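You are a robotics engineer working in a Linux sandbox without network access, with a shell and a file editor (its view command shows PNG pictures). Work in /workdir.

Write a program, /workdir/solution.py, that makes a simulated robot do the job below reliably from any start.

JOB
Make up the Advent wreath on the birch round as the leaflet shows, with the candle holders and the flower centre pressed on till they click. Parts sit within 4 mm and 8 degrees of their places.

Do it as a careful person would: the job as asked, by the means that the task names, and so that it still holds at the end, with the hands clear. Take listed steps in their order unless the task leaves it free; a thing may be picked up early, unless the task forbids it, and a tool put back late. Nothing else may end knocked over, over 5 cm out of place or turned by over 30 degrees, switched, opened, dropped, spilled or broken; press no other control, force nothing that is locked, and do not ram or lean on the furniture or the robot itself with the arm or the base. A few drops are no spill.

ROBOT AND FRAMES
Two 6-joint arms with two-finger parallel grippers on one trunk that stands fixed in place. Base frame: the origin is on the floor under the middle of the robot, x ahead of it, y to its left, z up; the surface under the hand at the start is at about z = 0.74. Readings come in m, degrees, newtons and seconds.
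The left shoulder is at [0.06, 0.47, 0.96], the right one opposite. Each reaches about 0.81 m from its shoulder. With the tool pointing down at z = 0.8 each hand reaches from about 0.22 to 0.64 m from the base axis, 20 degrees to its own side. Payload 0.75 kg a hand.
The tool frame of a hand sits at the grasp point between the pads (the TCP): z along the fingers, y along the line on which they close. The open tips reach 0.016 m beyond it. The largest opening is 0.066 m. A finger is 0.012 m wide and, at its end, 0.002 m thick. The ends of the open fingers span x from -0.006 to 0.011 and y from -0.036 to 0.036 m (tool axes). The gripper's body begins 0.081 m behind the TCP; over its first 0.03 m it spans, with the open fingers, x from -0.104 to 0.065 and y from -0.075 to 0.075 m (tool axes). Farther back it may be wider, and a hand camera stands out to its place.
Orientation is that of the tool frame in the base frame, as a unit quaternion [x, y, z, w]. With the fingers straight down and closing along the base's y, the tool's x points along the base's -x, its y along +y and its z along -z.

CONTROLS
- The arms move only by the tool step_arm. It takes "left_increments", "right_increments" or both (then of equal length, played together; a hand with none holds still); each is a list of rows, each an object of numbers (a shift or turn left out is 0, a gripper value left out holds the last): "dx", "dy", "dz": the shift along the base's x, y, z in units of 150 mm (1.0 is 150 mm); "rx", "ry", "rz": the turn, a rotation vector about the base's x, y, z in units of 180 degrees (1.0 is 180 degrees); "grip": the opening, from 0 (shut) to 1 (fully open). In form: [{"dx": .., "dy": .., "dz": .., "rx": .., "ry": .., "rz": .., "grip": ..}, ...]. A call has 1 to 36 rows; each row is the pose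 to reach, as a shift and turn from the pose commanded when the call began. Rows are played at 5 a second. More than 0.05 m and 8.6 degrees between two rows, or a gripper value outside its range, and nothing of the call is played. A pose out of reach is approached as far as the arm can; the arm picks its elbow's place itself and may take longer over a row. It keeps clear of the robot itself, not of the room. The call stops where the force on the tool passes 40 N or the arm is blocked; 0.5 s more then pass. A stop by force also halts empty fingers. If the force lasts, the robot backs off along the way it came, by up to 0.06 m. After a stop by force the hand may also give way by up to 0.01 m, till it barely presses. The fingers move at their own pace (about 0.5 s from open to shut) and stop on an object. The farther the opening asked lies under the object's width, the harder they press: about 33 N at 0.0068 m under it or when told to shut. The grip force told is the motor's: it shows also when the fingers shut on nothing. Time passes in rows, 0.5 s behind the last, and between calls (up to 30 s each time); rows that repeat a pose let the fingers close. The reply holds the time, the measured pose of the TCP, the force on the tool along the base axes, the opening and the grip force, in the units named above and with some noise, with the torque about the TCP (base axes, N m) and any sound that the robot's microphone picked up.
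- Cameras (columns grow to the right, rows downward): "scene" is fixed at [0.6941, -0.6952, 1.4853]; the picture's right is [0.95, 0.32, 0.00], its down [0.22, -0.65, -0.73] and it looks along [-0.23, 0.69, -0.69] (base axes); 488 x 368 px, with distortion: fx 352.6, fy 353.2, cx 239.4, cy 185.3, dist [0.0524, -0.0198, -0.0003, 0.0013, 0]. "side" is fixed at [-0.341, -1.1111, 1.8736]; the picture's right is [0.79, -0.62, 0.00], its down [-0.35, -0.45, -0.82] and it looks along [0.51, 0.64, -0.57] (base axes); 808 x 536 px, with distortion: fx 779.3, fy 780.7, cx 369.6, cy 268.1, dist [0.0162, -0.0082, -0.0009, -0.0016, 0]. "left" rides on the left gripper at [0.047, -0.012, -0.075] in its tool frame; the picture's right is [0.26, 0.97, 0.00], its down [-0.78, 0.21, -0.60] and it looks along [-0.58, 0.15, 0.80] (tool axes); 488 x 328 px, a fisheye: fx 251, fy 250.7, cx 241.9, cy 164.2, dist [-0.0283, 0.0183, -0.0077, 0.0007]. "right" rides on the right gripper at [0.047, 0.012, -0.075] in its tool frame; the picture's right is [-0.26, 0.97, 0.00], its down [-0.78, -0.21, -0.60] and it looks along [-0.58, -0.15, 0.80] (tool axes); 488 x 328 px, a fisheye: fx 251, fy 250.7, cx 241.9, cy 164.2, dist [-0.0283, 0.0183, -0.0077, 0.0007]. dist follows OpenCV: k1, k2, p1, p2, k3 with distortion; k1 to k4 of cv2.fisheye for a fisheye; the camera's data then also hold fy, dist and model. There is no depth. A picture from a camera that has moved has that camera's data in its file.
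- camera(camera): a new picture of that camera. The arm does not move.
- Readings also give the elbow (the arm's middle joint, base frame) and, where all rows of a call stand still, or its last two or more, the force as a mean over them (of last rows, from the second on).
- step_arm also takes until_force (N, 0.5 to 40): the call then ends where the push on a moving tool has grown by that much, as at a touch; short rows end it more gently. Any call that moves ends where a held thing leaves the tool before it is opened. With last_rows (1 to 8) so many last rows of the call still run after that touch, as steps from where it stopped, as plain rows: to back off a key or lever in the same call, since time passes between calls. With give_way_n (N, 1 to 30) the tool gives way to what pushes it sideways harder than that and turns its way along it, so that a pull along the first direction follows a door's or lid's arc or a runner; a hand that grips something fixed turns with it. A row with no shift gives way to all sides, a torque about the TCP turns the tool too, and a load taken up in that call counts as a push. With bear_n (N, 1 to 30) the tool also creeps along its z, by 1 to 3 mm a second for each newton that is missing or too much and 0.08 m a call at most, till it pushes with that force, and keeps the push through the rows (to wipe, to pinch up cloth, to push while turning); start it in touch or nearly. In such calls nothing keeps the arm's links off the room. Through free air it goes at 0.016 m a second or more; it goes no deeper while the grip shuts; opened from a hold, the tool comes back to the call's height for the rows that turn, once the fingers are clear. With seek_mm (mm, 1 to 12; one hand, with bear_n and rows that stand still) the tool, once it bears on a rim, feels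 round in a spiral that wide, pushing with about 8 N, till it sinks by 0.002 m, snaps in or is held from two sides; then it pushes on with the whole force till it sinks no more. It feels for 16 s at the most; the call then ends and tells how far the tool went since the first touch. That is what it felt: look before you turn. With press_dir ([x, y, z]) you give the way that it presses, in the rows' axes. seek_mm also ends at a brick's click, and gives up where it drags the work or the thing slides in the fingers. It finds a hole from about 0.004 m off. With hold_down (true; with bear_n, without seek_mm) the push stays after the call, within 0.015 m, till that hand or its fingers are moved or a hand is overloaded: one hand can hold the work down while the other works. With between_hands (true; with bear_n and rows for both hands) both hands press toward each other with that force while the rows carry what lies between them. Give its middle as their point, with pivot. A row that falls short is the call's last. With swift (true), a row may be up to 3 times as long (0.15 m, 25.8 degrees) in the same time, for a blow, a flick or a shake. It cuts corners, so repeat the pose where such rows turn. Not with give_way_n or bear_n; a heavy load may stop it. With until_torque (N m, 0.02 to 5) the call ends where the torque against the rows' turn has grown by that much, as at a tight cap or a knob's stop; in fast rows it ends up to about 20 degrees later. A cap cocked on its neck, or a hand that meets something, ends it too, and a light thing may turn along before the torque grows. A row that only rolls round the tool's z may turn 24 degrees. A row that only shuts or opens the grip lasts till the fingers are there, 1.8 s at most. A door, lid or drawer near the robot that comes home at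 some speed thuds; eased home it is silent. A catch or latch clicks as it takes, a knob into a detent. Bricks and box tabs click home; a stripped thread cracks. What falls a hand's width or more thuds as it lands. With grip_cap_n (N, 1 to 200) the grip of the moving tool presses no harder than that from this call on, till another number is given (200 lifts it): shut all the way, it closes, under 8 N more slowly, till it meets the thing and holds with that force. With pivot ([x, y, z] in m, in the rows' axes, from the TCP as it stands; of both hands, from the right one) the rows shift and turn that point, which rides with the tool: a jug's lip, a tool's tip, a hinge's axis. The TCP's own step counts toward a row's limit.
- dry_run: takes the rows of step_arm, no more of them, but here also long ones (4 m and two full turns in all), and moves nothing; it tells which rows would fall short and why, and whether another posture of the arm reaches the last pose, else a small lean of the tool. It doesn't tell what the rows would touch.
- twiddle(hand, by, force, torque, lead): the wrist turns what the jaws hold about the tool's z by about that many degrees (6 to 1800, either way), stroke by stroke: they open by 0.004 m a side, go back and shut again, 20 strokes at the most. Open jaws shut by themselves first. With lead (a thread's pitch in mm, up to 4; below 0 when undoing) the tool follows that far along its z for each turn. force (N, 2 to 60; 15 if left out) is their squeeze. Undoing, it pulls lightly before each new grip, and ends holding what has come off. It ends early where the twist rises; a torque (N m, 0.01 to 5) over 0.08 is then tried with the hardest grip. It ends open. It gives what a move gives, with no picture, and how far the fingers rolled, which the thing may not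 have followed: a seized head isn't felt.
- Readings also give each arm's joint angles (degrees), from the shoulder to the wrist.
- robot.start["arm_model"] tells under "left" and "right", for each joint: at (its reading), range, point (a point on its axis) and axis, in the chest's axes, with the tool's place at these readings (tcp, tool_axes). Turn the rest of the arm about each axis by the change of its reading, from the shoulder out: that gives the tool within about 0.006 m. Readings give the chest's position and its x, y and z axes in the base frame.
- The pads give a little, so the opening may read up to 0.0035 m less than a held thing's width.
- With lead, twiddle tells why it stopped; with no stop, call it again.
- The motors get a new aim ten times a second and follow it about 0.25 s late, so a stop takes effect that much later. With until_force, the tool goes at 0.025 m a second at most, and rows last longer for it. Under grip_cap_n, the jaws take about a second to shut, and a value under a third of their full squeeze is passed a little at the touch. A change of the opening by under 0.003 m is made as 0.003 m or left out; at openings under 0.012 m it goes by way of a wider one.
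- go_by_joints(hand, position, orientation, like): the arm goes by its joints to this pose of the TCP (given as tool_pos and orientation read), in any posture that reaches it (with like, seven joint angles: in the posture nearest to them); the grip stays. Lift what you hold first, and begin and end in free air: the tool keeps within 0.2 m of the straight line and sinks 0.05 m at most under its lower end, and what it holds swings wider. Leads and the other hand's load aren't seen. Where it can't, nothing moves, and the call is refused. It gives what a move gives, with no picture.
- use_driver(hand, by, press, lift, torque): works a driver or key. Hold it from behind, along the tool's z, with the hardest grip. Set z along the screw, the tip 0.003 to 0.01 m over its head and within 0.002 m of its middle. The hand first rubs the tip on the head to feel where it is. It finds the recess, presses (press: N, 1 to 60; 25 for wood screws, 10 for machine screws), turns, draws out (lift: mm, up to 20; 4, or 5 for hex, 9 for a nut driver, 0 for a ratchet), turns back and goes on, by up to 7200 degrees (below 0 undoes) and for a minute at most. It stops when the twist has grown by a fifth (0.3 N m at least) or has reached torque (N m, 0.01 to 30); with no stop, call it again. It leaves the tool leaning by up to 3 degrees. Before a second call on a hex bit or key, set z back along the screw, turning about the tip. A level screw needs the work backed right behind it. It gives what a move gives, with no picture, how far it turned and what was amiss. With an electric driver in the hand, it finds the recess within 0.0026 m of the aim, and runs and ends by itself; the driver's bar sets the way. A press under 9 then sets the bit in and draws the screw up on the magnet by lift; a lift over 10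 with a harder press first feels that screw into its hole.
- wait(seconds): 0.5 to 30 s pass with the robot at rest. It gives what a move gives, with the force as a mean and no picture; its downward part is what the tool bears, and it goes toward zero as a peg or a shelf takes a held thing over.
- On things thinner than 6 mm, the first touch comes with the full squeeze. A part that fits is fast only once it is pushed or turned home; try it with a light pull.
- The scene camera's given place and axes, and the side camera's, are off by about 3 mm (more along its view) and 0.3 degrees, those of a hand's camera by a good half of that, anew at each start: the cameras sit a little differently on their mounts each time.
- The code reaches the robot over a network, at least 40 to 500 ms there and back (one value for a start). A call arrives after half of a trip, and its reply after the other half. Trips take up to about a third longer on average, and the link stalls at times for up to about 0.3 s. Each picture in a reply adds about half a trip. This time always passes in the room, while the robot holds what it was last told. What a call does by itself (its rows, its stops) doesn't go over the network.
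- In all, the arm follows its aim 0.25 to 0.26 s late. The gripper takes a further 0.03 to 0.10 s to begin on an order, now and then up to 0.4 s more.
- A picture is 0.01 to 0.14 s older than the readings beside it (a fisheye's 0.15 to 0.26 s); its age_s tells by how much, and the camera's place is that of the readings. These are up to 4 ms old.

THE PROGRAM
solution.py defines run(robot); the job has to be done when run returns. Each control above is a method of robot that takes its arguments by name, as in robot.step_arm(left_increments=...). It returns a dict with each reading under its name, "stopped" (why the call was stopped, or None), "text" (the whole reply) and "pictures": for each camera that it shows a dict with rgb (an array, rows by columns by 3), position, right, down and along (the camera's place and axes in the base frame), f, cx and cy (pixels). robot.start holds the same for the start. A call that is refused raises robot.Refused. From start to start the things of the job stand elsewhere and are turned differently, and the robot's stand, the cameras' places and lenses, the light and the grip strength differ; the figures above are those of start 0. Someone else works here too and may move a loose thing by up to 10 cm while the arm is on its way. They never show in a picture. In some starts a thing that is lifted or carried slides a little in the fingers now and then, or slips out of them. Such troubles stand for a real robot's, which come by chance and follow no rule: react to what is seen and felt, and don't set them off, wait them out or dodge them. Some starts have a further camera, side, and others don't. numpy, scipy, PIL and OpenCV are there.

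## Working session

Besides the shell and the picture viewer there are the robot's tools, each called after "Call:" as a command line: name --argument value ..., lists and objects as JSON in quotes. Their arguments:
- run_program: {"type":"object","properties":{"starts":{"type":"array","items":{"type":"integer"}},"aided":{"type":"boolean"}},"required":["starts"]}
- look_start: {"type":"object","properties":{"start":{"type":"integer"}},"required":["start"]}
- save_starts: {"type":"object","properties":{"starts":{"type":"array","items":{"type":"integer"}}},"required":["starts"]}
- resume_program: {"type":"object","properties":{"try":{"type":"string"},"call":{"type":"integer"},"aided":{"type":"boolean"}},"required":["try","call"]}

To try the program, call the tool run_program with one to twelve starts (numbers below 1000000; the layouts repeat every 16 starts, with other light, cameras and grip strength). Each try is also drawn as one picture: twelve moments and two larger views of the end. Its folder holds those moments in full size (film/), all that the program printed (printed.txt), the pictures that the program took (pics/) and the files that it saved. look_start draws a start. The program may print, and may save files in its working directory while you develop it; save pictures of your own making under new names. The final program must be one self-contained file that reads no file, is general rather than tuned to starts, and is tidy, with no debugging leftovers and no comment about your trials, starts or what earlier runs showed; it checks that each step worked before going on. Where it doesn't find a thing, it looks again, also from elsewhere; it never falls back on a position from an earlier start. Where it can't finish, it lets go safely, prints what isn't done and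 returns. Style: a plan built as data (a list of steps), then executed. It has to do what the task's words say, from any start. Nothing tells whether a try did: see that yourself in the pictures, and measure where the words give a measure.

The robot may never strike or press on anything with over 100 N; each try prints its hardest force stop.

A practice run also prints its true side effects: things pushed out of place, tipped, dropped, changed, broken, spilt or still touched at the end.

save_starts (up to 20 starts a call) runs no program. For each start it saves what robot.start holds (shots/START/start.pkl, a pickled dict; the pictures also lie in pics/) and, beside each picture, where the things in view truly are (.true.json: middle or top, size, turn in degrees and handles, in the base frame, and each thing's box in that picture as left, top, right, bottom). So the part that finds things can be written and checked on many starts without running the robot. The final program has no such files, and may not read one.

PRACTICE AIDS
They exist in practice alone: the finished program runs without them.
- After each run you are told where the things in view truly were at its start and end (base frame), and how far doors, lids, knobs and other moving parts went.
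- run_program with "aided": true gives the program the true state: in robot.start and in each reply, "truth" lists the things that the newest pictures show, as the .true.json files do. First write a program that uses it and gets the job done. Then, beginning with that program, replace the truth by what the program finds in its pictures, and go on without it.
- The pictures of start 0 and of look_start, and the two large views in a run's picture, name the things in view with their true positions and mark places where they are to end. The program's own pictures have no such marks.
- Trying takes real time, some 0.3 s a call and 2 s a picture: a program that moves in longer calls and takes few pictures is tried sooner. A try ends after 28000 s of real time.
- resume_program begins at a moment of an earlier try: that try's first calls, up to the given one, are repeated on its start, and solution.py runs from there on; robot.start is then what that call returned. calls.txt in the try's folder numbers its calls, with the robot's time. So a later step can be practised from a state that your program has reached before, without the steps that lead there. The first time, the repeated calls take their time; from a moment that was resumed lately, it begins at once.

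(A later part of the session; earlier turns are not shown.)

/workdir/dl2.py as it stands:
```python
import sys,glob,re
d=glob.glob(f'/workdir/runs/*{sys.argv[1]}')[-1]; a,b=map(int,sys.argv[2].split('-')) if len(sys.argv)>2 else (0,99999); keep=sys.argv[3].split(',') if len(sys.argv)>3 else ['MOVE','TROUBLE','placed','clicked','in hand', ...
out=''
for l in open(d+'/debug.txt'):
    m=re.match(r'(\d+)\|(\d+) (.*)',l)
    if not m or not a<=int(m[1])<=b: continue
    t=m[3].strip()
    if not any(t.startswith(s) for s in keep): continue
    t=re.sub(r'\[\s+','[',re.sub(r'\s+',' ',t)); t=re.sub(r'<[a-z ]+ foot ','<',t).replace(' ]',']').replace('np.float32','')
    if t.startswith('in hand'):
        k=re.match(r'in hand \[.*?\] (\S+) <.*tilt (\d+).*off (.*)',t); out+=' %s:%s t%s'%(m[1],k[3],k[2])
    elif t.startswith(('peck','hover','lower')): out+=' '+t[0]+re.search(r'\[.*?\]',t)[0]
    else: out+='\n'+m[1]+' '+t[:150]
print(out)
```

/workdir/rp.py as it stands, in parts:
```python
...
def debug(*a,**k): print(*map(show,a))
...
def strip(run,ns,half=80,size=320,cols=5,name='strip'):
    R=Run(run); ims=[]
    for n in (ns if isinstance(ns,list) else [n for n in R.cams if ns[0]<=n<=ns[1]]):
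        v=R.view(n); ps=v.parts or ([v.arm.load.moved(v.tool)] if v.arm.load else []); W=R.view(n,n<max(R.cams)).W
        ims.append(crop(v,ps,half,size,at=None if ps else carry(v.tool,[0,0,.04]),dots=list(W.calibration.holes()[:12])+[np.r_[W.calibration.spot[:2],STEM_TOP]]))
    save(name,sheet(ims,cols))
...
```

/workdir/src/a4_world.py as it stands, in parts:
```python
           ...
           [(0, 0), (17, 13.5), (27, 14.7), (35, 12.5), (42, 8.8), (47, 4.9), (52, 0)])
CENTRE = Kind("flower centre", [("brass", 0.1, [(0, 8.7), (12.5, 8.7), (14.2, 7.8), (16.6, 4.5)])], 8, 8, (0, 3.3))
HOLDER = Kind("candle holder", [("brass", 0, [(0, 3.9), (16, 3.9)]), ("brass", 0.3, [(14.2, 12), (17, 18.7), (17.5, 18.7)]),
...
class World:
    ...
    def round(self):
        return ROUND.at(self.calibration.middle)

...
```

Call:
run_program --starts '[13,14,29,30]' --aided true

```text
start 13: the program ran to its end; ended at 2156 s after 1673 calls; force stops 0; side effects: none; picture: runs/014_start13/film.png
truly, at the start (base frame, m): red candle middle [0.455, -0.16, 0.8], turned -90.0 degrees; pine cone pick middle [0.507, 0.323, 0.775], turned -77.0 degrees; bauble pick middle [0.447, 0.408, 0.775], turned -121.0 degrees; red candle middle [0.525, -0.16, 0.8], turned -90.0 degrees; pine cone pick middle [0.365, 0.299, 0.767], turned -115.0 degrees; bauble pick middle [0.522, 0.4, 0.775], turned -164.0 degrees; red candle middle [0.595, -0.16, 0.8], turned -90.0 degrees; pine cone pick middle [0.595, 0.29, 0.779], turned -90.0 degrees; bauble pick middle [0.602, 0.426, 0.775], turned 176.0 degrees; red candle middle [0.665, -0.16, 0.8], turned -90.0 degrees; pine cone pick middle [0.665, 0.29, 0.779], turned -90.0 degrees; bauble pick middle [0.678, 0.407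, 0.775], turned -50.0 degrees; green leaf whorl middle [0.691, -0.278, 0.754], turned -158.0 degrees; red petal whorl middle [0.475, -0.267, 0.754], turned -90.0 degrees; candle holder middle [0.382, 0.207, 0.758], turned 33.0 degrees; candle holder middle [0.483, 0.252, 0.762], turned -68.0 degrees
truly, at the end (base frame, m): red candle middle [0.454, -0.159, 0.8], turned -90.0 degrees; pine cone pick middle [0.297, 0.101, 0.758], turned -89.0 degrees; bauble pick middle [0.482, -0.024, 0.785], turned 147.0 degrees; red candle middle [0.524, -0.159, 0.8], turned -90.0 degrees; pine cone pick middle [0.552, 0.051, 0.785], turned 152.0 degrees; bauble pick middle [0.312, -0.025, 0.753], turned 143.0 degrees; red candle middle [0.594, -0.159, 0.8], turned -90.0 degrees; pine cone pick middle [0.592, 0.291, 0.779], turned -90.0 degrees; bauble pick middle [0.657, 0.398, 0.761], turned -164.0 degrees; red candle middle [0.664, -0.158, 0.8], turned -90.0 degrees; pine cone pick middle [0.298, 0.213, 0.759], turned -144.0 degrees; bauble pick middle [0.397, 0.058, 0.787], turned -115.0 degrees; green leaf whorl middle [0.295, -0.099, 0.746], turned -96.0 degrees; red petal whorl middle [0.474, -0.267, 0.754], turned -90.0 degrees; candle holder middle [0.377, 0.145, 0.778], turned 25.0 degrees; candle holder middle [0.479, 0.253, 0.762], turned -72.0 degrees
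646|843 TROUBLE no way to set the green leaf whorl in as it is held
990|1247 TROUBLE lost sight of the bauble pick
997|1277 TROUBLE lost sight of the bauble pick
1077|1387 TROUBLE no way to set the bauble pick in as it is held
1437|1814 TROUBLE no way to set the pine cone pick in as it is held
1489|1904 TROUBLE no way to set the pine cone pick in as it is held
cpu 176 s, filled 5

start 14: the program ran to its end; ended at 1607 s after 1366 calls; force stops 0; side effects: none; picture: runs/014_start14/film.png
truly, at the start (base frame, m): red candle middle [0.455, -0.16, 0.8], turned -90.0 degrees; pine cone pick middle [0.455, 0.29, 0.779], turned -90.0 degrees; bauble pick middle [0.395, 0.436, 0.767], turned 107.0 degrees; red candle middle [0.525, -0.16, 0.8], turned -90.0 degrees; pine cone pick middle [0.526, 0.257, 0.775], turned 145.0 degrees; bauble pick middle [0.372, 0.288, 0.767], turned -74.0 degrees; red candle middle [0.595, -0.16, 0.8], turned -90.0 degrees; pine cone pick middle [0.689, 0.429, 0.775], turned 125.0 degrees; bauble pick middle [0.602, 0.331, 0.775], turned 174.0 degrees; red candle middle [0.665, -0.16, 0.8], turned -90.0 degrees; pine cone pick middle [0.714, 0.314, 0.775], turned -34.0 degrees; bauble pick middle [0.562, 0.424, 0.775], turned -76.0 degrees; green leaf whorl middle [0.658, -0.335, 0.754], turned 35.0 degrees; red petal whorl middle [0.488, -0.317, 0.754], turned 35.0 degrees; candle holder middle [0.386, 0.166, 0.758], turned 76.0 degrees; candle holder middle [0.359, 0.228, 0.758], turned 124.0 degrees
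truly, at the end (base frame, m): red candle middle [0.455, -0.16, 0.8], turned -90.0 degrees; pine cone pick middle [0.455, 0.29, 0.779], turned -90.0 degrees; bauble pick middle [0.395, 0.436, 0.767], turned 107.0 degrees; red candle middle [0.525, -0.16, 0.8], turned -90.0 degrees; pine cone pick middle [0.526, 0.257, 0.775], turned 145.0 degrees; bauble pick middle [0.372, 0.288, 0.767], turned -74.0 degrees; red candle middle [0.595, -0.16, 0.8], turned -90.0 degrees; pine cone pick middle [0.689, 0.429, 0.775], turned 125.0 degrees; bauble pick middle [0.336, -0.023, 0.753], turned 70.0 degrees; red candle middle [0.665, -0.16, 0.8], turned -90.0 degrees; pine cone pick middle [0.56, 0.034, 0.785], turned -75.0 degrees; bauble pick middle [0.486, -0.037, 0.785], turned -137.0 degrees; green leaf whorl middle [0.461, 0.062, 0.78], turned 62.0 degrees; red petal whorl middle [0.488, -0.317, 0.754], turned 35.0 degrees; candle holder middle [0.371, 0.175, 0.754], turned 68.0 degrees; candle holder middle [0.39, 0.137, 0.778], turned 146.0 degrees
964|1152 TROUBLE no way to set the bauble pick in as it is held
cpu 142 s, filled 6

start 29: the program ran to its end; ended at 67 s after 31 calls; force stops 0; side effects: none; picture: runs/014_start29/film.png
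truly, at the start (base frame, m): red candle middle [0.455, -0.16, 0.8], turned -90.0 degrees; pine cone pick middle [0.507, 0.323, 0.775], turned -77.0 degrees; bauble pick middle [0.447, 0.408, 0.775], turned -121.0 degrees; red candle middle [0.525, -0.16, 0.8], turned -90.0 degrees; pine cone pick middle [0.365, 0.299, 0.767], turned -115.0 degrees; bauble pick middle [0.522, 0.4, 0.775], turned -164.0 degrees; red candle middle [0.595, -0.16, 0.8], turned -90.0 degrees; pine cone pick middle [0.595, 0.29, 0.779], turned -90.0 degrees; bauble pick middle [0.602, 0.426, 0.775], turned 176.0 degrees; red candle middle [0.665, -0.16, 0.8], turned -90.0 degrees; pine cone pick middle [0.665, 0.29, 0.779], turned -90.0 degrees; bauble pick middle [0.678, 0.407, 0.775], turned -50.0 degrees; green leaf whorl middle [0.691, -0.278, 0.754], turned -158.0 degrees; red petal whorl middle [0.475, -0.268, 0.754], turned -90.0 degrees; candle holder middle [0.382, 0.207, 0.758], turned 33.0 degrees; candle holder middle [0.483, 0.252, 0.762], turned -68.0 degrees
truly, at the end (base frame, m): red candle middle [0.455, -0.16, 0.8], turned -90.0 degrees; pine cone pick middle [0.507, 0.323, 0.775], turned -77.0 degrees; bauble pick middle [0.447, 0.408, 0.775], turned -121.0 degrees; red candle middle [0.525, -0.16, 0.8], turned -90.0 degrees; pine cone pick middle [0.365, 0.299, 0.767], turned -115.0 degrees; bauble pick middle [0.522, 0.4, 0.775], turned -164.0 degrees; red candle middle [0.595, -0.16, 0.8], turned -90.0 degrees; pine cone pick middle [0.595, 0.29, 0.779], turned -90.0 degrees; bauble pick middle [0.602, 0.426, 0.775], turned 176.0 degrees; red candle middle [0.665, -0.16, 0.8], turned -90.0 degrees; pine cone pick middle [0.665, 0.29, 0.779], turned -90.0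 degrees; bauble pick middle [0.678, 0.407, 0.775], turned -50.0 degrees; green leaf whorl middle [0.691, -0.278, 0.754], turned -158.0 degrees; red petal whorl middle [0.475, -0.268, 0.754], turned -90.0 degrees; candle holder middle [0.382, 0.207, 0.758], turned 33.0 degrees; candle holder middle [0.483, 0.252, 0.762], turned -68.0 degrees
31|67 TROUBLE Traceback (most recent call last):
  File "solution.py", line 1729, in run
    try: (globals().get('main') or _run)(REC)
         ~~~~~~~~~~~~~~~~~~~~~~~~~~~~~~~^^^^^
  File "solution.py", line 1684, in run
    action(world, *details)
    ~~~~~~^^^^^^^^^^^^^^^^^
  File "solution.py", line 1612, in calibrate
    raise Trouble(f"the {arm.side} camera doesn't find the round")
<run_path>.Trouble: the right camera doesn't find the round

cpu 2 s, filled 0

start 30: the program ran to its end; ended at 1765 s after 1305 calls; force stops 0; side effects: none; picture: runs/014_start30/film.png
truly, at the start (base frame, m): red candle middle [0.455, -0.16, 0.8], turned -90.0 degrees; pine cone pick middle [0.455, 0.29, 0.779], turned -90.0 degrees; bauble pick middle [0.395, 0.436, 0.767], turned 107.0 degrees; red candle middle [0.525, -0.16, 0.8], turned -90.0 degrees; pine cone pick middle [0.526, 0.257, 0.775], turned 145.0 degrees; bauble pick middle [0.372, 0.288, 0.767], turned -74.0 degrees; red candle middle [0.595, -0.16, 0.8], turned -90.0 degrees; pine cone pick middle [0.689, 0.429, 0.775], turned 125.0 degrees; bauble pick middle [0.602, 0.331, 0.775], turned 174.0 degrees; red candle middle [0.665, -0.16, 0.8], turned -90.0 degrees; pine cone pick middle [0.714, 0.314, 0.775], turned -34.0 degrees; bauble pick middle [0.562, 0.424, 0.775], turned -76.0 degrees; green leaf whorl middle [0.658, -0.335, 0.754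], turned 35.0 degrees; red petal whorl middle [0.488, -0.317, 0.754], turned 35.0 degrees; candle holder middle [0.386, 0.166, 0.758], turned 76.0 degrees; candle holder middle [0.359, 0.228, 0.758], turned 124.0 degrees
truly, at the end (base frame, m): red candle middle [0.454, -0.16, 0.8], turned -90.0 degrees; pine cone pick middle [0.454, 0.29, 0.779], turned -90.0 degrees; bauble pick middle [0.395, 0.436, 0.767], turned 107.0 degrees; red candle middle [0.524, -0.16, 0.8], turned -90.0 degrees; pine cone pick middle [0.525, 0.257, 0.775], turned 145.0 degrees; bauble pick middle [0.372, 0.288, 0.767], turned -74.0 degrees; red candle middle [0.594, -0.16, 0.8], turned -90.0 degrees; pine cone pick middle [0.55, 0.041, 0.785], turned 54.0 degrees; bauble pick middle [0.547, 0.327, 0.761], turned -103.0 degrees; red candle middle [0.664, -0.16, 0.8], turned -90.0 degrees; pine cone pick middle [0.713, 0.314, 0.775], turned -34.0 degrees; bauble pick middle [0.482, -0.036, 0.785], turned -135.0 degrees; green leaf whorl middle [0.449, 0.061, 0.78], turned 62.0 degrees; red petal whorl middle [0.488, -0.317, 0.754], turned 35.0 degrees; candle holder middle [0.365, 0.178, 0.754], turned 55.0 degrees; candle holder middle [0.371, 0.129, 0.783], turned 151.0 degrees
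918|1263 TROUBLE the bauble pick is not where it was
cpu 139 s, filled 6
```

```bash
cd /workdir; for s in 13 14 30; do echo == $s; python dl2.py 014_start$s 0-9999 MOVE,PECK,placed,#,blocked | sed 's/candle holder/H/; s/green leaf whorl/G/; s/flower centre/F/; s/bauble pick/B/; s/pine cone pick/C/' | cut -c1-120; done
```

```text
== 13

89 MOVE H 9 left 35.00 4.27
122 PECK H [1.1 -1. 2.5] [0.7 -0.5 -2.7] 3.86
141 PECK H [0.4 1.6 3.3] [0.3 0.7 -3.2] 3.76
155 PECK H [-0. -0.2 2.4] [0.6 -0.6 -4.5] 0.63
179 PECK H [-0.9 0.6 1.7] [-1.4 1. -1.3] 3.88
195 PECK H [-0.1 -0.3 2.4] [0.6 -0.3 -4.3] 0.68
210 PECK H [0.8 1. 2.1] [0.9 -0.2 -4.2] 0.64
221 PECK H [0.4 -1.2 3.4] [0.8 -1.2 2.4] 3.15
260 placed [-1.2 0.9 4.3 -0.9 -2.4 0.5] [(0.8), (0.71)] <[552.1 1.9 763.3] tilt 3 az 161>
265 MOVE H 3 left 10.00 1.75
288 PECK H [1.6 0. 3.2] [2. 0.2 -0.9] 3.59
301 PECK H [0.5 0.8 2.5] [0.7 0.4 -3.5] 3.11
314 PECK H [1.5 0.2 2.] [1.3 0.2 -4.2] 1.85
329 PECK H [2.1 1.1 2.7] [1.1 0.8 -3.5] 3.36
343 PECK H [0.1 -1.4 2.5] [0.9 -1.7 -0.7] 3.54
358 PECK H [-1.3 -0. 1.9] [0.4 0. -3.5] 3.77
372 PECK H [-0.3 1.6 2.2] [0.2 1.4 -1.3] 3.80
397 # None ['heard: snap']
404 placed [0. 0.7 -0.5 -2.4 -0.8 0.] [(0.93), (0.55)] <[389.6 136.2 758.6] tilt 3 az 108>
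410 MOVE G None right 35.00 2.18
431 PECK G [-1.2 1.6 1.9] [-1.2 1.7 -0.7] 4.11
448 PECK G [-0.7 0.6 2.8] [-0.4 0.9 0.2] 3.92
470 PECK G [0.1 1.2 2.4] [-0.1 1. -0.2] 4.03
483 PECK G [-1.7 -1.4 2.9] [-0.7 -1.8 -4.8] 0.33
506 PECK G [-0.7 -1.5 2.3] [-1. -2.3 -4.9] 1.26
537 PECK G [-1.3 -0.6 2.] [-0.6 -2.3 -3.3] 4.06
565 PECK G [-1.5 0.6 2.8] [-0.4 -0.9 -1.5] 3.09
583 blocked
611 blocked
633 blocked
645 blocked
655 MOVE F None right 30.00 3.15
679 PECK F [-1.1 2. 1.7] [-1.9 1.1 0.4] 3.06
696 PECK F [0.5 -0.2 2.7] [0.6 -0.6 -6.] 0.00
713 PECK F [-0.9 -0.7 2.] [-0.1 -0.9 -4.1] 0.82
736 PECK F [0.2 0.4 1.3] [-0.2 -0.1 -1.8] 3.08
750 PECK F [-0.4 1.5 2.8] [0. 0.9 -0.7] 3.36
768 PECK F [0.3 -0.3 2.3] [-0.4 -0.6 -5.] 0.00
783 PECK F [-1. 1.3 1.5] [0.4 0.7 -1.5] 3.57
802 # None ['heard: snap']
809 placed [-0.4 -0. 1.3 0.7 -0.8 -0.5] [(0.89), (0.82)] <[465.1 68. 798.3] tilt 1 az -138>
815 MOVE B 8 left 35.00 1.56
844 PECK B [0.5 0.4 1.7] [0.5 -0. -4.9] 0.00
865 PECK B [0.4 0.5 3.2] [0.4 0.3 -4.1] 0.33
890 PECK B [-1.2 -0.2 2.2] [-0.4 0.5 -2.5] 3.60
905 PECK B [-1.7 0.6 2.1] [-0.8 0.7 -4.3] 1.29
929 PECK B [-0.3 -1.9 3.] [-1.1 -0.5 -0.7] 3.98
943 PECK B [0.8 1.1 3.] [0.1 0.1 2.8] 3.71
960 PECK B [0.6 1. 2.7] [0.6 0.4 -4.9] 0.40
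990 placed [0.2 -0.1 3.9 -0.5 -0.8 -0.] [(-0.83), (-0.74)] <[499.9 -26.8 761.9] tilt 1 az 149>
993 # None ['heard: thud']
1001 MOVE B 8 left 35.00 1.98
1023 PECK B [0.2 1.7 1.5] [-0.2 0.3 -6.2] 0.68
1048 PECK B [-1.3 0.5 2.1] [-1.8 1.2 -4.7] 3.79
1069 PECK B [0.8 -0.2 1.4] [0.5 -0.2 -4.9] 0.27
1087 MOVE B 8 left 35.00 2.04
1114 PECK B [-0.1 -1. 3.3] [-0.3 0.5 -1.7] 3.86
1131 PECK B [0.2 -1.1 2.] [-1.2 0.1 -0.9] 4.27
1151 PECK B [-1.4 -1.7 1.5] [-3. -0.7 -5.5] 2.78
1168 PECK B [1.5 -0.8 1.4] [0.2 -0.2 -2.] 3.22
1192 PECK B [0.6 -0.9 2.8] [0. 0.2 -4.8] 0.28
1209 PECK B [0.9 1.8 2.8] [-0.3 0.2 -4.9] 1.22
1236 PECK B [-0.8 -0.8 3.] [-0.4 0.1 -1.3] 3.50
1285 placed [0.1 0.1 -0.7 1. 0.8 0.7] [(0.99), (0.95)] <[485.9 -24.5 757.3] tilt 1 az -49>
1290 MOVE C 10 left 30.00 1.90
1326 PECK C [-1.2 0.7 1.3] [-0.4 0.9 -2.] 4.54
1353 PECK C [-2.1 -0.5 1.4] [-0.7 0.6 -5.] 0.49
1367 PECK C [-1.4 1.6 1.4] [-0.5 0.7 -4.3] 1.42
1397 PECK C [0.2 0.7 2.1] [-0.4 0.2 -4.4] 0.00
1417 PECK C [1.3 -1.1 1.] [0.2 -0.2 -5.5] 2.37
1433 PECK C [-0.7 -1.7 2.6] [-0.2 -0.5 -4.2] 2.41
1446 MOVE C 10 left 30.00 2.36
1469 PECK C [-1.7 -1. 2.] [-1.2 0.4 -0.9] 3.49
1485 PECK C [-0.1 -1.1 2.3] [0.9 0.5 -2.1] 3.46
1506 MOVE C 10 left 30.00 2.53
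1536 PECK C [-0.2 -0.5 2.] [-0.1 -0.6 -4.4] 1.83
1549 PECK C [-1.5 0.1 2.3] [-0.1 -0.3 -4.3] 0.65
1568 PECK C [-0.6 1.1 2.] [-0.5 0.3 -4.7] 2.17
1597 PECK C [0.2 1. 2.6] [-0.8 1.5 -0.9] 4.22
1612 PECK C [1.3 -1. 1.7] [0.9 -0.4 -1.2] 4.18
1631 PECK C [-0.7 1.3 1.7] [-0. 0.3 -4.8] 1.09
1645 PECK C [-0.2 0.6 2.3] [0.6 0.2 -4.8] 0.12
1671 placed [-0.4 -0.1 -0.4 -1. -0. -0.2] [(0.67), (0.94)] <[554.7 49.3 757.6] tilt 1 az 93>
== 14

87 MOVE H 9 left 35.00 4.35
109 PECK H [1.6 -0.9 1.2] [1.1 -0.4 -0.6] 4.04
127 PECK H [-0.9 0.1 3.] [-0.9 0.5 -3.8] 4.20
148 PECK H [0.6 1.2 1.7] [-0.4 0.4 -2.3] 4.50
164 PECK H [-0.9 0.1 2.2] [0.1 -0.3 -4.2] 1.04
179 PECK H [0.5 0.7 3.3] [0.1 0.5 -3.5] 3.01
192 PECK H [0.3 0.4 2.2] [0.7 -0.3 -4.3] 0.92
206 PECK H [1.6 -0.8 2.] [2.1 -1.2 -1.2] 3.79
242 placed [-0.7 0.7 3. -1.2 -2. -0.2] [(0.85), (0.73)] <[549.9 -11.8 762.] tilt 2 az 149>
247 MOVE H 3 left 10.00 1.81
274 PECK H [-0.3 -0.2 3.3] [0.6 0.1 -5.] 1.75
288 PECK H [-2.1 1.3 3.1] [-0. 1. -4.7] 2.51
304 PECK H [-1. 0.9 2.2] [0. 0.7 -3.7] 3.85
320 PECK H [-1.1 -1.4 2.7] [-0.5 -1.5 -0.1] 3.64
333 PECK H [1. -0.7 2.8] [1.8 -1.6 0.3] 3.08
350 PECK H [1.4 0.6 1.3] [0.7 0.1 -4.2] 2.33
363 PECK H [0.8 1.3 2.3] [0.9 0.8 -4.3] 0.97
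390 # None ['heard: snap']
397 placed [-0.3 1.4 -0.1 -2.2 -1.7 0.3] [(0.8), (0.54)] <[398.9 137.1 758.9] tilt 3 az 128>
403 MOVE G None right 35.00 2.28
431 PECK G [0.7 -1.6 1.7] [0.1 -1.3 -1.] 3.96
456 PECK G [0.9 -1.5 2.3] [-1.9 -1.2 -3.3] 4.04
469 PECK G [0.3 1.6 3.5] [-1.7 -0.5 -11.4] 0.58
486 PECK G [-1.2 0.7 3.4] [-2. -0.1 -4.3] 1.97
515 PECK G [2.4 0.8 1.5] [2.8 1.3 0.5] 3.21
547 PECK G [2.9 -1.2 7.5] [2.4 -2.1 0.1] 4.38
579 PECK G [-0.2 1.7 2.7] [-1.7 0.2 -1.4] 3.77
599 blocked
638 placed [0.1 -1.1 0.4 0.3 -0.5 3.4] [(0.93), (0.88)] <[469.8 58.9 773.4] tilt 1 az 3>
647 MOVE F None right 35.00 3.97
672 PECK F [1.6 -0.1 2.5] [0.8 -0.2 -1.4] 3.91
708 PECK F [-0.9 -0.6 1.9] [-1. -1.2 -2.9] 3.17
722 PECK F [1.2 1.1 3.5] [0.7 0.7 -1.5] 3.17
753 PECK F [0.5 1.8 3.3] [-0.2 1.8 0.5] 3.67
783 PECK F [-1. -0.3 3.3] [-0.7 -1. -4.8] 0.51
808 PECK F [1.3 -1.3 2.4] [1.1 -0.5 -1.5] 3.14
843 PECK F [-2. 1.8 1.8] [-2.7 1.4 0.8] 4.75
860 blocked
878 # None ['heard: snap']
885 placed [0.3 -0.8 0.9 -1. -0.6 0.] [(0.9), (0.82)] <[465.9 56.4 797.9] tilt 1 az 119>
891 MOVE B 8 left 35.00 1.74
916 PECK B [-1.2 -0.3 2.4] [-0.8 -0.3 -5.6] 0.17
931 PECK B [0.8 1.1 2.1] [-0.3 0.2 -5.4] 0.33
944 PECK B [0.6 1.2 3.3] [-0.4 0.4 -5.2] 0.15
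957 PECK B [1.2 1. 3.2] [0.2 0.1 -4.3] 0.32
974 MOVE B 8 left 35.00 1.76
1002 PECK B [0.9 -1.3 2.9] [-0.3 -0.7 -1.4] 3.96
1018 PECK B [0.7 -0.4 0.7] [-0.1 0.1 -4.1] 0.00
1032 PECK B [-1.9 1.5 2.3] [-1.3 0.9 -4.6] 1.84
1064 PECK B [-0.4 -1.2 2.] [-0.6 -0.4 -3.4] 4.05
1091 PECK B [0. 1.1 2.] [-0.2 0.5 -4.1] 0.91
1113 PECK B [1.2 0.5 2.3] [0. 0.4 -5.] 0.20
1129 PECK B [1.1 0. 2.1] [0.3 0.4 -2.8] 4.04
1164 placed [-0.3 0.4 -0.7 0.8 1.3 -0.4] [(1.01), (0.88)] <[485.9 -37.7 757.4] tilt 2 az -32>
1173 MOVE C 10 left 35.00 1.88
1193 PECK C [-1. -0.6 2.3] [-0.1 -0.9 -1.] 3.32
1223 PECK C [-0.7 -1.6 2.1] [-0.6 0. -5.7] 0.00
1248 PECK C [1.5 -1.2 2.5] [0.8 -0.9 0.] 3.94
1281 PECK C [1. -0.6 4.7] [0.5 -0.5 -0.5] 4.19
1300 PECK C [-1.3 -1.8 2.4] [-2.1 -0.8 0.7] 3.25
1315 PECK C [-0.1 -0.9 3.4] [-0.1 -0.3 -4.2] 0.00
1338 PECK C [1.7 -0.4 2.6] [0.4 -0.4 -0.6] 3.70
1364 placed [0.5 0. -1.4 -0.5 -1.9 0.4] [(0.72), (0.83)] <[562. 32.3 756.6] tilt 2 az 166>
== 30

88 MOVE H 9 left 35.00 4.17
111 PECK H [1.6 1. 1.4] [1. 0.6 -0.6] 3.74
125 PECK H [1. 1.5 2.] [1. -0.2 -4.2] 0.85
140 PECK H [1.3 -1.3 3.5] [0.5 -0.9 -2.1] 3.98
156 PECK H [1. 1.1 1.3] [0.6 -0.4 -4.1] 1.23
168 PECK H [1. 0.6 2.1] [0.8 -0.4 -4.6] 0.41
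186 PECK H [-0.8 -1.8 2.4] [0.3 -0.4 1.9] 4.07
204 PECK H [-2. 0.3 1.4] [-0.2 -0.3 -1.] 3.28
255 placed [-0.8 1. 5. -1.9 -1.9 -0.1] [(0.85), (0.71)] <[551.8 -9.4 764.] tilt 3 az 134>
260 MOVE H 3 left 10.00 1.81
284 PECK H [0.8 -0.9 1.9] [0.6 -0.1 -4.2] 2.28
300 PECK H [0.1 1.3 2.9] [0.5 0.9 -5.4] 2.47
319 PECK H [0.9 0.7 2.5] [0.3 0.4 -4.4] 0.00
333 PECK H [0.6 1.6 1.8] [1. 0.4 -4.5] 1.86
349 PECK H [1. 2. 1.9] [0.8 0.8 -4.9] 1.31
367 PECK H [-0.2 -0.7 2.4] [-0.3 0.5 -2.9] 4.23
385 PECK H [-1.3 -1.4 1.8] [0.4 -0.1 -4.4] 1.92
401 blocked
442 placed [-0.2 0.9 3.9 -2.3 -1.6 0.] [(0.88), (0.62)] <[394.2 136.1 763.] tilt 3 az 124>
448 MOVE G None right 35.00 2.28
485 PECK G [-0.1 1.3 2.9] [-1.5 0.4 -6.2] 1.95
517 PECK G [0.5 1. 1.5] [0.3 0.1 -1.7] 3.59
545 PECK G [0.2 -0.5 1.8] [-0.4 -1.5 -5.2] 0.00
570 PECK G [1.8 -1.5 2.3] [0. -1.3 -5.8] 0.00
587 PECK G [-0.5 -0.9 3.] [-0.4 -0.8 -4.2] 0.37
608 PECK G [-1.5 -0.6 2.7] [-0.9 -0.7 -1.] 3.05
648 PECK G [-0.5 0.7 4.2] [0.2 -0.2 -6.1] 0.00
700 placed [0.3 -0.3 0.8 0.2 -0.2 -1.3] [(0.92), (0.9)] <[467. 61.4 773.8] tilt 0 az -0>
705 MOVE F None right 35.00 3.79
729 PECK F [-1.3 -1.5 0.8] [-2. -2.9 -3.1] 3.57
741 PECK F [0.1 -0. 2.4] [-0.5 -0.4 -4.1] 0.00
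772 PECK F [-2. 0.7 2.4] [-1. -0.3 -1.4] 3.12
787 PECK F [-1.3 0.4 3.1] [-1.1 0.2 -0.4] 3.20
808 PECK F [1.4 0.9 1.] [1.6 1.2 -0.3] 4.12
827 PECK F [-0.4 0.4 2.6] [0.1 -0.3 -2.5] 3.87
846 PECK F [-2.1 -1.2 1.7] [-0.9 -1.7 -1.2] 3.98
873 blocked
903 # None ['heard: snap']
910 placed [-0. -0.5 1.2 -0.9 0.1 -0.4] [(0.89), (0.83)] <[458.7 53.5 798.2] tilt 1 az 85>
916 MOVE B 8 left 35.00 1.85
922 MOVE B 8 left 35.00 1.83
942 PECK B [0.6 0.6 3.2] [0.1 0.6 -5.3] 0.00
964 PECK B [-1.5 -0. 2.2] [-0.4 0.3 -5.1] 0.43
976 PECK B [-1.7 -0.7 3.4] [-0.2 0.7 -5.5] 0.86
997 PECK B [-1.5 0.3 2.7] [-2. 1.6 0.] 4.67
1012 PECK B [1.7 -0.2 3.] [-0.4 -0.7 -0.9] 4.27
1037 PECK B [-0.5 1.8 3.4] [0.4 3. 3.] 3.33
1050 PECK B [-1.5 -1.4 3.] [-0.6 0.5 -5.7] 0.00
1080 placed [-0.4 0.1 -0.4 0.3 0.6 0.] [(0.99), (0.92)] <[484.2 -41.5 757.6] tilt 1 az -21>
1087 MOVE C 10 left 35.00 2.06
1109 PECK C [0.2 1.5 2.] [-0.1 0.7 -1.1] 3.53
1134 PECK C [0.2 -0.6 2.2] [-0.6 0.3 -4.1] 0.07
1149 PECK C [0.9 -0.4 2.5] [0. -0.1 -5.1] 2.13
1185 PECK C [0.7 -1.1 2.2] [0.1 -0.1 -1.6] 3.14
1205 PECK C [-1.7 1.4 0.7] [-2.4 2.3 -5.] 0.23
1227 PECK C [0.9 0.2 1.8] [0.9 0.8 0.2] 4.26
1251 PECK C [0.4 -1.8 3.] [0.3 -0.5 -1.8] 3.15
1271 blocked
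1303 placed [-0.5 -0. -1.2 -0.9 -0.1 -0.2] [(0.73), (0.92)] <[550.3 38.6 756.8] tilt 1 az 98>
```

```bash
cd /workdir; python dl2.py 014_start13 228-260 sink,in\ hand,# | cut -c1-130; python dl2.py 014_start13 380-404 sink,in\ hand,#| cut -c1-130;  python dl2.py 014_start30 410-442 sink,in\ hand,#| cut -c1-130; python dl2.py 014_start13 795-809 sink,in\ hand,#| cut -c1-130
```

```text
 228:[-0.3 -0.1 11.7] t1
237 sink [0.5 0. 2.9] 0.23 [3.5 -2.7 2.1] [-0. 0.8 0.1 0.2 0.2 -0.]
238 sink [0.7 -0.4 1.8] 0.72 [4.8 -4.3 2.3] [-0. 0.8 -0.1 0.2 0.1 0.]
239 sink [0.6 -0.4 0.7] 1.29 [3.1 -2.8 4.6] [-0. 0.7 -0.2 0.1 0.1 0.1]
240 sink [0.6 -0.4 0.7] 1.78 [4.5 -3.2 5.2] [-0. 0.7 -0.3 0.1 0.1 0.1]
241 sink [0.7 -0.4 0.5] 3.11 [0. -1.4 2.4] [-0. 0.9 0.4 0.3 -0.7 -0.] 243:[-0.1 0.2 -4.1] t2
244 sink [-1.3 1.1 11.1] 3.43 [1.1 -0.6 6.6] [-0.1 0.1 -0.4 0.1 0.3 0.1]
245 sink [-0.2 0.4 8.4] 4.07 [-12.9 13. 9.7] [-0. -0.3 0.6 0.2 0. 0.1]
246 sink [0.1 -0.4 7.8] 4.98 [-0.1 -0.2 11.8] [-0.1 -0.1 -0.6 0.1 0.4 0.1]
247 sink [0.1 -0.4 7.7] 6.89 [-1.4 2.2 8.3] [-0. 0.1 0.1 0.2 -0.6 0.]
248 sink [-0.1 -0.2 7.8] 9.28 [3.6 -3.5 4.] [-0.1 0.9 -0.1 0.2 -1. -0.1]
249 sink [-0.3 -0. 7.8] 11.63 [6. -5.1 2.7] [-0.1 1.2 -0.3 0.3 -1. -0.1]
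250 sink [-2.3 2.5 7.5] 14.86 [12.4 -12.6 6.6] [-0.1 0.5 -1.1 0.2 -0.7 0.1]
251 sink [-2.7 2.9 7.4] 18.60 [9.3 -8.5 12.6] [-0. -0.6 -1.1 0.2 -0.7 0.]
252 sink [-3.3 3.1 7.3] 23.12 [10.4 -10. 18.] [-0.1 -1.7 -1.4 0.3 -1. 0.1]
253 sink [-3.7 3.4 6.7] 28.34 [9.2 -8.1 26.6] [-0.1 -3.1 -2. 0.5 -1.3 -0.2] 255:[0.2 0.1 -9.5] t5

384 sink [0.1 -0.3 4.9] 0.36 [1.7 -2.2 2.] [0. 0.4 -0.1 -0.3 0.3 0.2]
385 sink [0.1 -0.3 3.9] 1.34 [-0.5 0.8 2.3] [-0. 0.1 0.2 -0.3 0.4 0.2]
386 sink [0.4 -0.2 2.5] 1.53 [2.1 -1.7 1.6] [-0. 0.2 -0.2 -0.3 0.3 0.2]
387 sink [0.3 -0. 1.1] 2.15 [1.1 -0.1 3.1] [0.1 0. -0.2 -0.3 0.3 0.3]
388 sink [0.4 -0. 0.8] 2.28 [2.8 -2.1 3.1] [0. 0.1 -0.1 -0.3 0.1 0.2]
389 sink [0.2 0.1 0.6] 3.58 [3.6 -3.9 2.9] [0.1 0.4 -0.2 -0.3 -0.1 0.2] 391:[0.3 0.8 -2.9] t2
392 sink [-0.9 1.7 12.2] 4.05 [-0.5 1.7 7.6] [0.2 -0.3 -0.1 -0.4 0.4 0.4]
393 sink [-1.2 1.6 10.1] 4.23 [0.1 -0.1 7.9] [0. -0.4 -0.1 -0.4 0.4 0.2]
394 sink [-1. 1.8 8.3] 4.99 [-0.3 0.5 10.6] [0.1 -0.6 -0.2 -0.3 0.5 0.2]
395 sink [-0.8 1.2 7.2] 6.67 [-9.2 8.2 14.2] [0.2 -1.1 0.8 -0.4 0.2 0.4]
396 sink [-0.2 0.9 6.3] 7.77 [-3.6 4.2 20.6] [0.1 -1.2 -0.2 -0.4 0.8 0.3]
397 # None ['heard: snap']
397 sink [-0.5 1.1 3.8] 7.69 [-1.6 1.9 16.7] [0.2 -1.4 -0.1 -0.5 0.4 0.4] 399:[0.5 0.7 -13.4] t1

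420 sink [0.1 0.5 4.2] 0.34 [1.4 -1. 1.5] [0.2 0.7 -0.3 0.2 0.6 -0.1]
421 sink [-0.2 0.5 1.] 0.00 [-3.8 3.1 3.1] [0.1 0.4 0.1 0.2 0.6 -0.2]
422 sink [-0.1 0.5 0.2] 1.06 [-1.8 4.8 4.3] [0.1 0.2 0.2 0.2 0.7 -0.1] 424:[0.1 0.9 -3.9] t1
425 sink [-0.1 0.6 10.5] 1.43 [-3.4 3.9 6.1] [0.1 0.1 0.1 0.3 0.9 -0.1]
426 sink [0.1 0. 8.7] 2.43 [-4.3 4.7 7.7] [0.1 -0. 0.1 0.3 1. -0.3]
427 sink [0.3 0.1 7.9] 4.23 [-4.8 5.7 10.] [0.1 -0.3 0.2 0.3 1.1 -0.3]
428 sink [0.4 0. 7.9] 6.09 [-2.3 4.6 10.2] [0.1 0.2 -0. 0.2 0.8 -0.2]
429 sink [0.4 -0. 7.9] 8.27 [-0.5 0.3 8.6] [0.1 0.6 -0.1 0.2 0.4 -0.2]
430 sink [0.4 0.1 7.8] 10.88 [2.1 -1.6 4.4] [0.1 1.1 -0.3 0.2 0.2 -0.2]
431 sink [-0.8 0.9 7.8] 13.98 [8.3 -7.8 4.3] [0. 1. -1. 0.3 -0. -0.3]
432 sink [-0.9 0.9 7.8] 17.41 [5.6 -5.2 5.] [0. 0.5 -0.6 0.3 0.2 -0.3]
433 sink [-1.7 2. 7.2] 21.50 [9.8 -7.9 8.9] [0.1 0.1 -1.2 0.4 -0.1 -0.4]
434 sink [-1.8 2.1 7.1] 25.99 [5.8 -4.3 14.8] [0. -0.5 -1. 0.3 -0. -0.4]
435 sink [-2.6 2.9 7.1] 32.23 [13. -11. 16.6] [0.1 -1.2 -1.5 0.4 -0.7 -0.4] 437:[0.8 0.2 -9.5] t5

797 sink [0.3 -0. 3.2] 0.35 [2.3 2.7 1.7] [-0.1 1. -0.4 0.3 0.9 -0.2]
798 sink [-0.3 -0.6 -0.9] 0.10 [3. 4.7 1.4] [-0.1 0.8 -0.2 0.3 0.6 -0.2] 800:[-0.2 -0.4 -5.3] t1
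801 sink [0.4 -0.5 4.5] 0.72 [1.2 2.4 5.3] [-0.1 0.5 -0.4 0.3 0.7 -0.3]
802 # None ['heard: snap']
802 sink [0.5 -0.7 3.3] 1.62 [-1.3 -0.8 12.] [-0.2 0.3 -0.6 0.3 0.8 -0.3] 804:[-0. -0.3 -8.5] t1
```

```bash
cd /workdir; cat > t59.py <<'E'
import re,glob,sys,numpy as np
np.set_printoptions(precision=2,suppress=True,linewidth=200)
A=lambda s: np.array(re.findall(r'-?\d+\.?\d*(?:e-?\d+)?',s),float)
H=[];rows=[]
for d in sorted(glob.glob(f'runs/{sys.argv[1]}_start*')):
    L=[re.sub(r'^\d+\|\d+ ','',l).strip() for l in open(d+'/debug.txt')]
    cur=[];kind=None
    for i,l in enumerate(L):
        if l.startswith('MOVE'): kind=l
        if l.startswith('hover'):
            cur.append(A(l))
            if L[i+1].startswith('nudge') and L[i+3].startswith('hover'):
                a=A(L[i+1]); g=A(L[i+2]); rows.append(np.r_[cur[-1],a,g])
        elif l.startswith(('sink','in hand')) and cur: H.append((len(cur),np.hypot(*cur[-1][:2]),cur[-1][2],'right' in kind)); cur=[]
H=np.array(H); print(len(H),'steps pct',np.percentile(H[:,0],[10,50,75,90]),'fail',np.mean(H[:,1]>.45), 'right steps',np.percentile(H[H[:,3]==1,0],[10,50,75,90]))
R=np.array(rows); want,exp,eq,got,gq=R[:,6:9],R[:,9:12],R[:,12:18],R[:,18:21],R[:,21:27]
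print(len(R)); e=got-exp
print('lat err pct',np.percentile(np.hypot(e[:,0],e[:,1]),[25,50,75,90,97]),'z',np.percentile(np.abs(e[:,2]),[25,50,75,90,97]))
p=exp-want; print('plan miss pct',np.percentile(np.hypot(p[:,0],p[:,1]),[25,50,75,90,97]),'z',np.percentile(np.abs(p[:,2]),[25,50,75,90,97]))
for j in range(6):
    m=np.abs(eq[:,j])>.02; print(j,'exp0',np.mean(~m).round(2),'err|exp0',np.percentile(np.abs(gq-eq)[~m,j],[50,90,97]),'err|exp',np.percentile(np.abs(gq-eq)[m,j],[25,50,75,90,97]),'moves',np.percentile(np.abs(gq[np.abs(gq[:,j])>.06,j]),[10,50,90]))
E
python t59.py 014; python dl2.py 014_start14 548-579 hover,nudge,got | cut -c1-150
```

```text
175 steps pct [ 5.   7.  13.  19.6] fail 0.10857142857142857 right steps [ 4.  12.  18.5 20. ]
1486
lat err pct [0.2  0.41 0.72 1.1  1.57] z [0.1 0.4 0.9 1.6 2.5]
plan miss pct [0.32 0.51 0.78 1.04 1.29] z [0.1 0.4 0.7 1.2 1.6]
0 exp0 0.83 err|exp0 [0.01 0.03 0.04] err|exp [0.02 0.04 0.08 0.12 0.16] moves [0.08 0.15 0.35]
1 exp0 0.87 err|exp0 [0.02 0.05 0.09] err|exp [0.03 0.06 0.13 0.2  0.3 ] moves [0.07 0.13 0.59]
2 exp0 0.47 err|exp0 [0.02 0.1  0.2 ] err|exp [0.05 0.11 0.2  0.29 0.42] moves [0.09 0.56 1.28]
3 exp0 0.58 err|exp0 [0.01 0.07 0.11] err|exp [0.03 0.06 0.1  0.18 0.29] moves [0.08 0.21 1.  ]
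4 exp0 0.31 err|exp0 [0.02 0.08 0.12] err|exp [0.03 0.07 0.12 0.19 0.27] moves [0.1 0.6 1.7]
5 exp0 0.49 err|exp0 [0.01 0.07 0.12] err|exp [0.03 0.07 0.12 0.2  0.31] moves [0.09 0.25 1.12]

549 nudge [3.4 3.6 14.2] want [0. 0. 6.] exp [-0.3 -0.2 5.5] [-0.0, 0.0, -1.85, -1.67, 3.21, 1.6]
550 got [-0.3 -0.1 5.6] [-0.0, -0.03, -1.79, -1.57, 3.12, 1.43]
550 nudge [-4.8 2.4 -5.6] want [-2.2 2.7 4.1] exp [-0.5 2.1 0.9] [0.2, 0.0, 0.0, -0.17, -0.46, 0.47]
551 got [-1.8 3.6 1.4] [0.4, -0.03, 0.02, -0.3, -0.61, 0.59]
551 nudge [2.9 1.6 22.] want [-0.3 -0.9 4.7] exp [-0.6 -1.1 4.3] [-0.0, -0.0, -1.57, -1.4, 2.94, 1.62]
552 got [0.2 -0.1 6.] [-0.01, -0.0, -1.8, -1.32, 2.93, 1.57] h[-0.2 -0.6 13.4]
554 nudge [-2.2 -3.3 -19.3] want [0.2 0.6 -5.3] exp [0.3 0.6 -5.] [-0.0, 0.0, 1.55, 1.0, -2.65, -1.17]
555 got [-0.2 0.7 -4.8] [0.0, -0.05, 1.6, 1.21, -2.6, -1.39] h[-0.3 -0.1 8.6]
555 nudge [-2.3 0.1 -12.1] want [0.3 0.1 -3.4] exp [0.2 0.2 -3.4] [0.01, 0.0, 1.05, 0.65, -1.77, -0.67]
556 got [-0.6 -0.4 -4.6] [0.01, -0.01, 1.28, 0.81, -1.83, -0.79] h[-0.9 -0.6 4.]
556 nudge [-0.1 -0.9 -5.4] want [0.9 0.6 -1.6] exp [0.3 0.6 -0.5] [0.0, 0.0, 0.31, 0.46, -0.72, -0.57]
557 got [0.6 1.3 0.5] [0.02, 0.03, 0.09, 0.38, -0.61, -0.43] h[-0.3 0.7 4.5]
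557 nudge [0.5 2.5 3.7] want [0.3 -0.7 -1.8] exp [-0.3 -0.7 -0.6] [0.01, 0.0, -0.01, -0.33, 0.21, 0.23]
558 got [-0.4 -0.4 -0.6] [0.03, 0.01, 0.02, -0.29, 0.12, 0.23] h[-0.6 0.2 3.9]
558 nudge [0.7 -0.6 -1.6] want [0.6 -0.2 -1.5] exp [-0. -0. -0.1] [0.0, 0.01, -0.0, 0.0, 0.0, -0.0]
559 got [-0. 0.1 -0.7] [0.01, 0.09, -0.04, 0.0, -0.03, -0.0] h[-0.7 0.4 3.2]
559 nudge [-0.6 0.1 -0.3] want [0.7 -0.4 -1.2] exp [-0. 0. -0.] [0.0, 0.0, 0.0, 0.0, 0.0, 0.0]
560 got [-0.1 0.2 -0.1] [0.02, 0.03, -0.04, -0.01, 0.02, 0.01] h[-0.8 0.6 3.1]
560 nudge [0.4 -0.5 0.5] want [0.8 -0.6 -0.5] exp [-0. 0. 0.] [-0.0, 0.0, 0.0, 0.01, 0.0, -0.0]
561 got [-0.1 -0.1 -0.2] [0.01, -0.01, 0.05, 0.0, -0.03, -0.0] h[-0.9 0.5 2.9]
561 nudge [-1.3 0.2 1.1] want [0.9 -0.5 -0.4] exp [-0. 0. -0.] [0.0, 0.0, 0.0, -0.0, 0.0, 0.0]
562 got [-0.2 -0.1 -0.5] [0.01, 0.03, 0.02, -0.02, 0.02, 0.08] h[-1.1 0.4 2.4]
562 nudge [1. -0.5 -0.1] want [1.1 -0.4 0.1] exp [-0. 0. 0.] [-0.0, 0.0, 0.0, 0.01, 0.0, -0.02]
563 got [-0.2 0. -0.2] [0.01, 0.01, 0.02, 0.0, 0.0, 0.0] h[-1.3 0.4 2.2]
563 nudge [-0. -0.3 1.3] want [1.3 -0.4 0.3] exp [-0. -0. -0.] [-0.0, 0.0, 0.0, 0.01, 0.02, -0.0]
564 got [-0.1 -0.1 -0.3] [-0.0, 0.02, 0.02, 0.02, -0.01, 0.0] h[-1.4 0.3 1.9]
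564 nudge [0.3 2.6 0.3] want [1.4 -0.3 0.6] exp [0.6 0.6 1.7] [0.01, 0.0, -0.37, -0.28, 0.34, 0.21]
565 got [0.1 0.1 1.] [0.02, 0.0, -0.3, -0.4, 0.44, 0.42] h[-1.3 0.4 2.9]
565 nudge [-0.7 -1.8 2.7] want [1.3 -0.4 -0.4] exp [-0. 0. -0.] [-0.0, 0.0, 0.0, 0.02, 0.01, -0.01]
566 got [-0.1 0.1 -0.] [0.01, 0.02, -0.05, 0.0, 0.07, 0.0] h[-1.4 0.5 2.8]
566 nudge [0.9 1.9 -2.5] want [1.4 -0.5 -0.3] exp [0.2 0.3 0.5] [0.0, 0.0, -0.08, -0.03, 0.02, 0.02]
567 got [0. 0.2 0.] [0.01, 0.03, -0.06, 0.0, 0.03, -0.02] h[-1.4 0.6 2.9]
567 nudge [0.1 -0.1 -0.1] want [1.4 -0.6 -0.4] exp [0. 0.1 0.1] [0.0, 0.0, -0.02, -0.01, 0.01, 0.01]
568 got [-0.1 0.1 0.1] [0.01, -0.01, -0.0, 0.0, 0.0, 0.0] h[-1.5 0.7 3.]
568 nudge [-0.2 -0.5 -0.2] want [1.5 -0.7 -0.5] exp [-0. 0. 0.] [-0.0, 0.0, 0.0, 0.01, -0.0, -0.0]
569 got [-0. 0.2 0.] [0.01, 0.01, -0.02, 0.0, -0.01, 0.0] h[-1.5 0.9 3.]
569 nudge [0.7 0.4 -0.3] want [1.5 -0.9 -0.5] exp [0.2 0.2 0.4] [-0.0, 0.01, -0.07, -0.0, 0.01, -0.0]
570 got [0.1 0.1 0.1] [-0.0, 0.02, -0.06, -0.0, 0.02, 0.0] h[-1.4 1. 3.1]
570 nudge [-1.4 -0.2 2.9] want [1.4 -1. -0.5] exp [-0.1 -0.1 -0.1] [0.01, 0.0, 0.0, -0.09, 0.04, 0.11]
571 got [-0.1 0. -0.1] [0.01, 0.0, 0.01, 0.0, 0.0, 0.0] h[-1.5 1. 3.]
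571 nudge [4.4 -4.2 -0.9] want [1.5 -1. -0.5] exp [1. -0.6 0.1] [-0.17, 0.0, 0.0, 0.53, 0.02, -0.82]
572 got [2.5 -2. 0.] [-0.36, 0.0, -0.01, 0.6, 0.08, -0.88] h[1. -1. 3.]
572 nudge [-3.7 2. -1.4] want [-1. 1. -0.5] exp [-0.2 0.2 -0.1] [0.04, 0.0, 0.03, -0.08, -0.05, 0.17]
573 got [-0.4 0.3 -0.3] [0.04, 0.03, -0.0, -0.02, 0.0, 0.08] h[0.6 -0.7 2.7]
573 nudge [-0.5 1.5 -2.4] want [-0.6 0.7 -0.2] exp [-0.2 0.5 0.1] [0.06, 0.0, 0.0, -0.12, -0.08, 0.22]
574 got [-1.4 1.2 0.] [0.19, -0.01, 0.04, -0.19, -0.12, 0.31]
574 nudge [-1.8 -2.4 -8.6] want [0.8 -0.5 -3.] exp [-0.2 -0.2 -3.3] [0.01, 0.0, 0.97, 0.7, -1.52, -0.65]
575 got [0.3 0.7 -2.3] [0.01, 0.03, 0.8, 0.8, -1.59, -0.82]
575 nudge [1.2 1.8 5.4] want [0.5 -1.1 -3.] exp [-0.7 -1.2 -1.1] [0.01, 0.0, -0.0, -0.44, 0.43, 0.45]
576 got [-0. -0.1 -0.] [0.03, 0.01, -0.07, -0.3, 0.12, 0.41]
576 nudge [-0. -1.6 3.5] want [0.5 -1. 0.] exp [-0.1 -0. -0.] [-0.0, 0.0, 0.0, 0.01, 0.02, 0.0]
577 got [-0.4 -0.3 -0.] [0.0, -0.02, -0.04, -0.08, 0.26, 0.0]
577 nudge [0.1 0.8 0.5] want [0.9 -0.7 0.] exp [-0. 0. 0.] [-0.0, 0.0, -0.0, 0.01, 0.0, 0.13]
578 got [-1.3 -1.5 -1.5] [-0.02, -0.01, 0.02, -0.16, 0.63, 0.06]
578 nudge [-1.5 -0.3 0.2] want [2.2 0.8 0.] exp [1. 1.3 1.2] [0.01, 0.0, 0.0, 0.2, -0.53, 0.05]
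579 got [-0. -0.1 -0.3] [0.0, 0.01, 0.03, -0.08, -0.03, 0.13]
```

```bash
cd /workdir; python dl2.py 014_start13 815-993 PECK,in\ hand,sink,# | sed 's/ \[[^]]*\] \[[^]]*\]$//' | tr '\n' ' ' | sed 's/bauble pick//g; s/PECK/\nPECK/g' | sed 's/[0-9]* sink/s/g; s/\] \([0-9.]*\) \[[^]]*\] \[[^]]*\]/] \1/g' | cut -c1-420
```

```text
 834:[-0.2 0.4 11.7] t0 s [0.1 -0.1 3.1] 0.00 s [-0.1 -0.1 -0.4] 0.00 844 
PECK  [0.5 0.4 1.7] [0.5 -0. -4.9] 0.00 846:[-0. -0.1 -4.6] t2 851:[0. -1.4 11.5] t2 s [0.4 0.3 5.6] 0.24 s [0.5 0.1 3.] 0.30 s [0.2 0. 0.4] 0.33 865 
PECK  [0.4 0.5 3.2] [0.4 0.3 -4.1] 0.33 867:[-0.7 0.8 -4.3] t2 873:[0.2 0.3 10.2] t1 s [-0. 0.2 5.1] 0.30 s [0.2 0.3 3.9] 0.61 s [0.7 0.7 2.5] 0.93 s [0.7 0.8 2.2] 1.10 s [0.6 0.8 2.1] 2.23 s [0.5 0.9 2.] 3.60 890 
PECK  [-1.2 -0.2 2.2] [-0.4 0.5 -2.5] 3.60 892:[-0.4 -0.3 -3.] t4 897:[1.1 -0.4 11.8] t3 s [-0.3 -1. 4.8] 0.45 s [0.9 -0.7 3.3] 0.99 s [0.6 -0.1 0.5] 1.05 s [0.5 0.1 0.2] 1.29 905 
PECK  [-1.7 0.6 2.1] [-0.8 0.7 -4.3] 1.29 907:[0.2 -0.1 -4.5] t6 912:[-0. -0.1 11.4] t3 915:[-2.1 1.5 10.6] t1 s [-0.1 -0.6 5.] 0.28 s [1.6 -2.2 4.9] 1.41 s [-0.6 0.1 4.3] 2.79 s [-0.9 1.1 3.8] 3.98 929 
PECK  [-0.3 -1.9 3.] [-1.1 -0.5 -0.7] 3.98 931:[-1.1 -0.1 -0.6] t2 935:[-0.9 -1.2 9.9] t3 s [0.8 -1.1 7.7] 1.20 s [0.6 -0.9 7.4] 2.45 s [-0.5 -1.4 7.3] 3.71 943 
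PECK  [0.8 1.1 3.] [0.1 0.1 2.8] 3.71 945:[0.1 0.1 2.7] t3 951:[-0.8 0.4 10.1] t0 s [0.5 -0.2 5.] 0.33 s [-0. -0.6 2.8] 0.50 s [-0. -0.8 -0.4] 0.40 960 
PECK  [0.6 1. 2.7] [0.6 0.4 -4.9] 0.40 962:[0.2 0.3 -5.1] t2 966:[0.9 -0.1 9.8] t1 s [0.4 0.6 2.7] 0.00 s [1.4 -1.3 3.5] 1.26 s [-0.7 0.6 1.9] 2.17 s [-0.8 0.5 0.2] 2.49 981:[-3.9 -0.9 0.7] t5 s [-2.7 -0.5 15.6] 3.39 s [-2.4 -0.6 15.4] 4.78 985:[-2.1 -3.6 0.7] t6 993 # None ['heard: thud'] 
```

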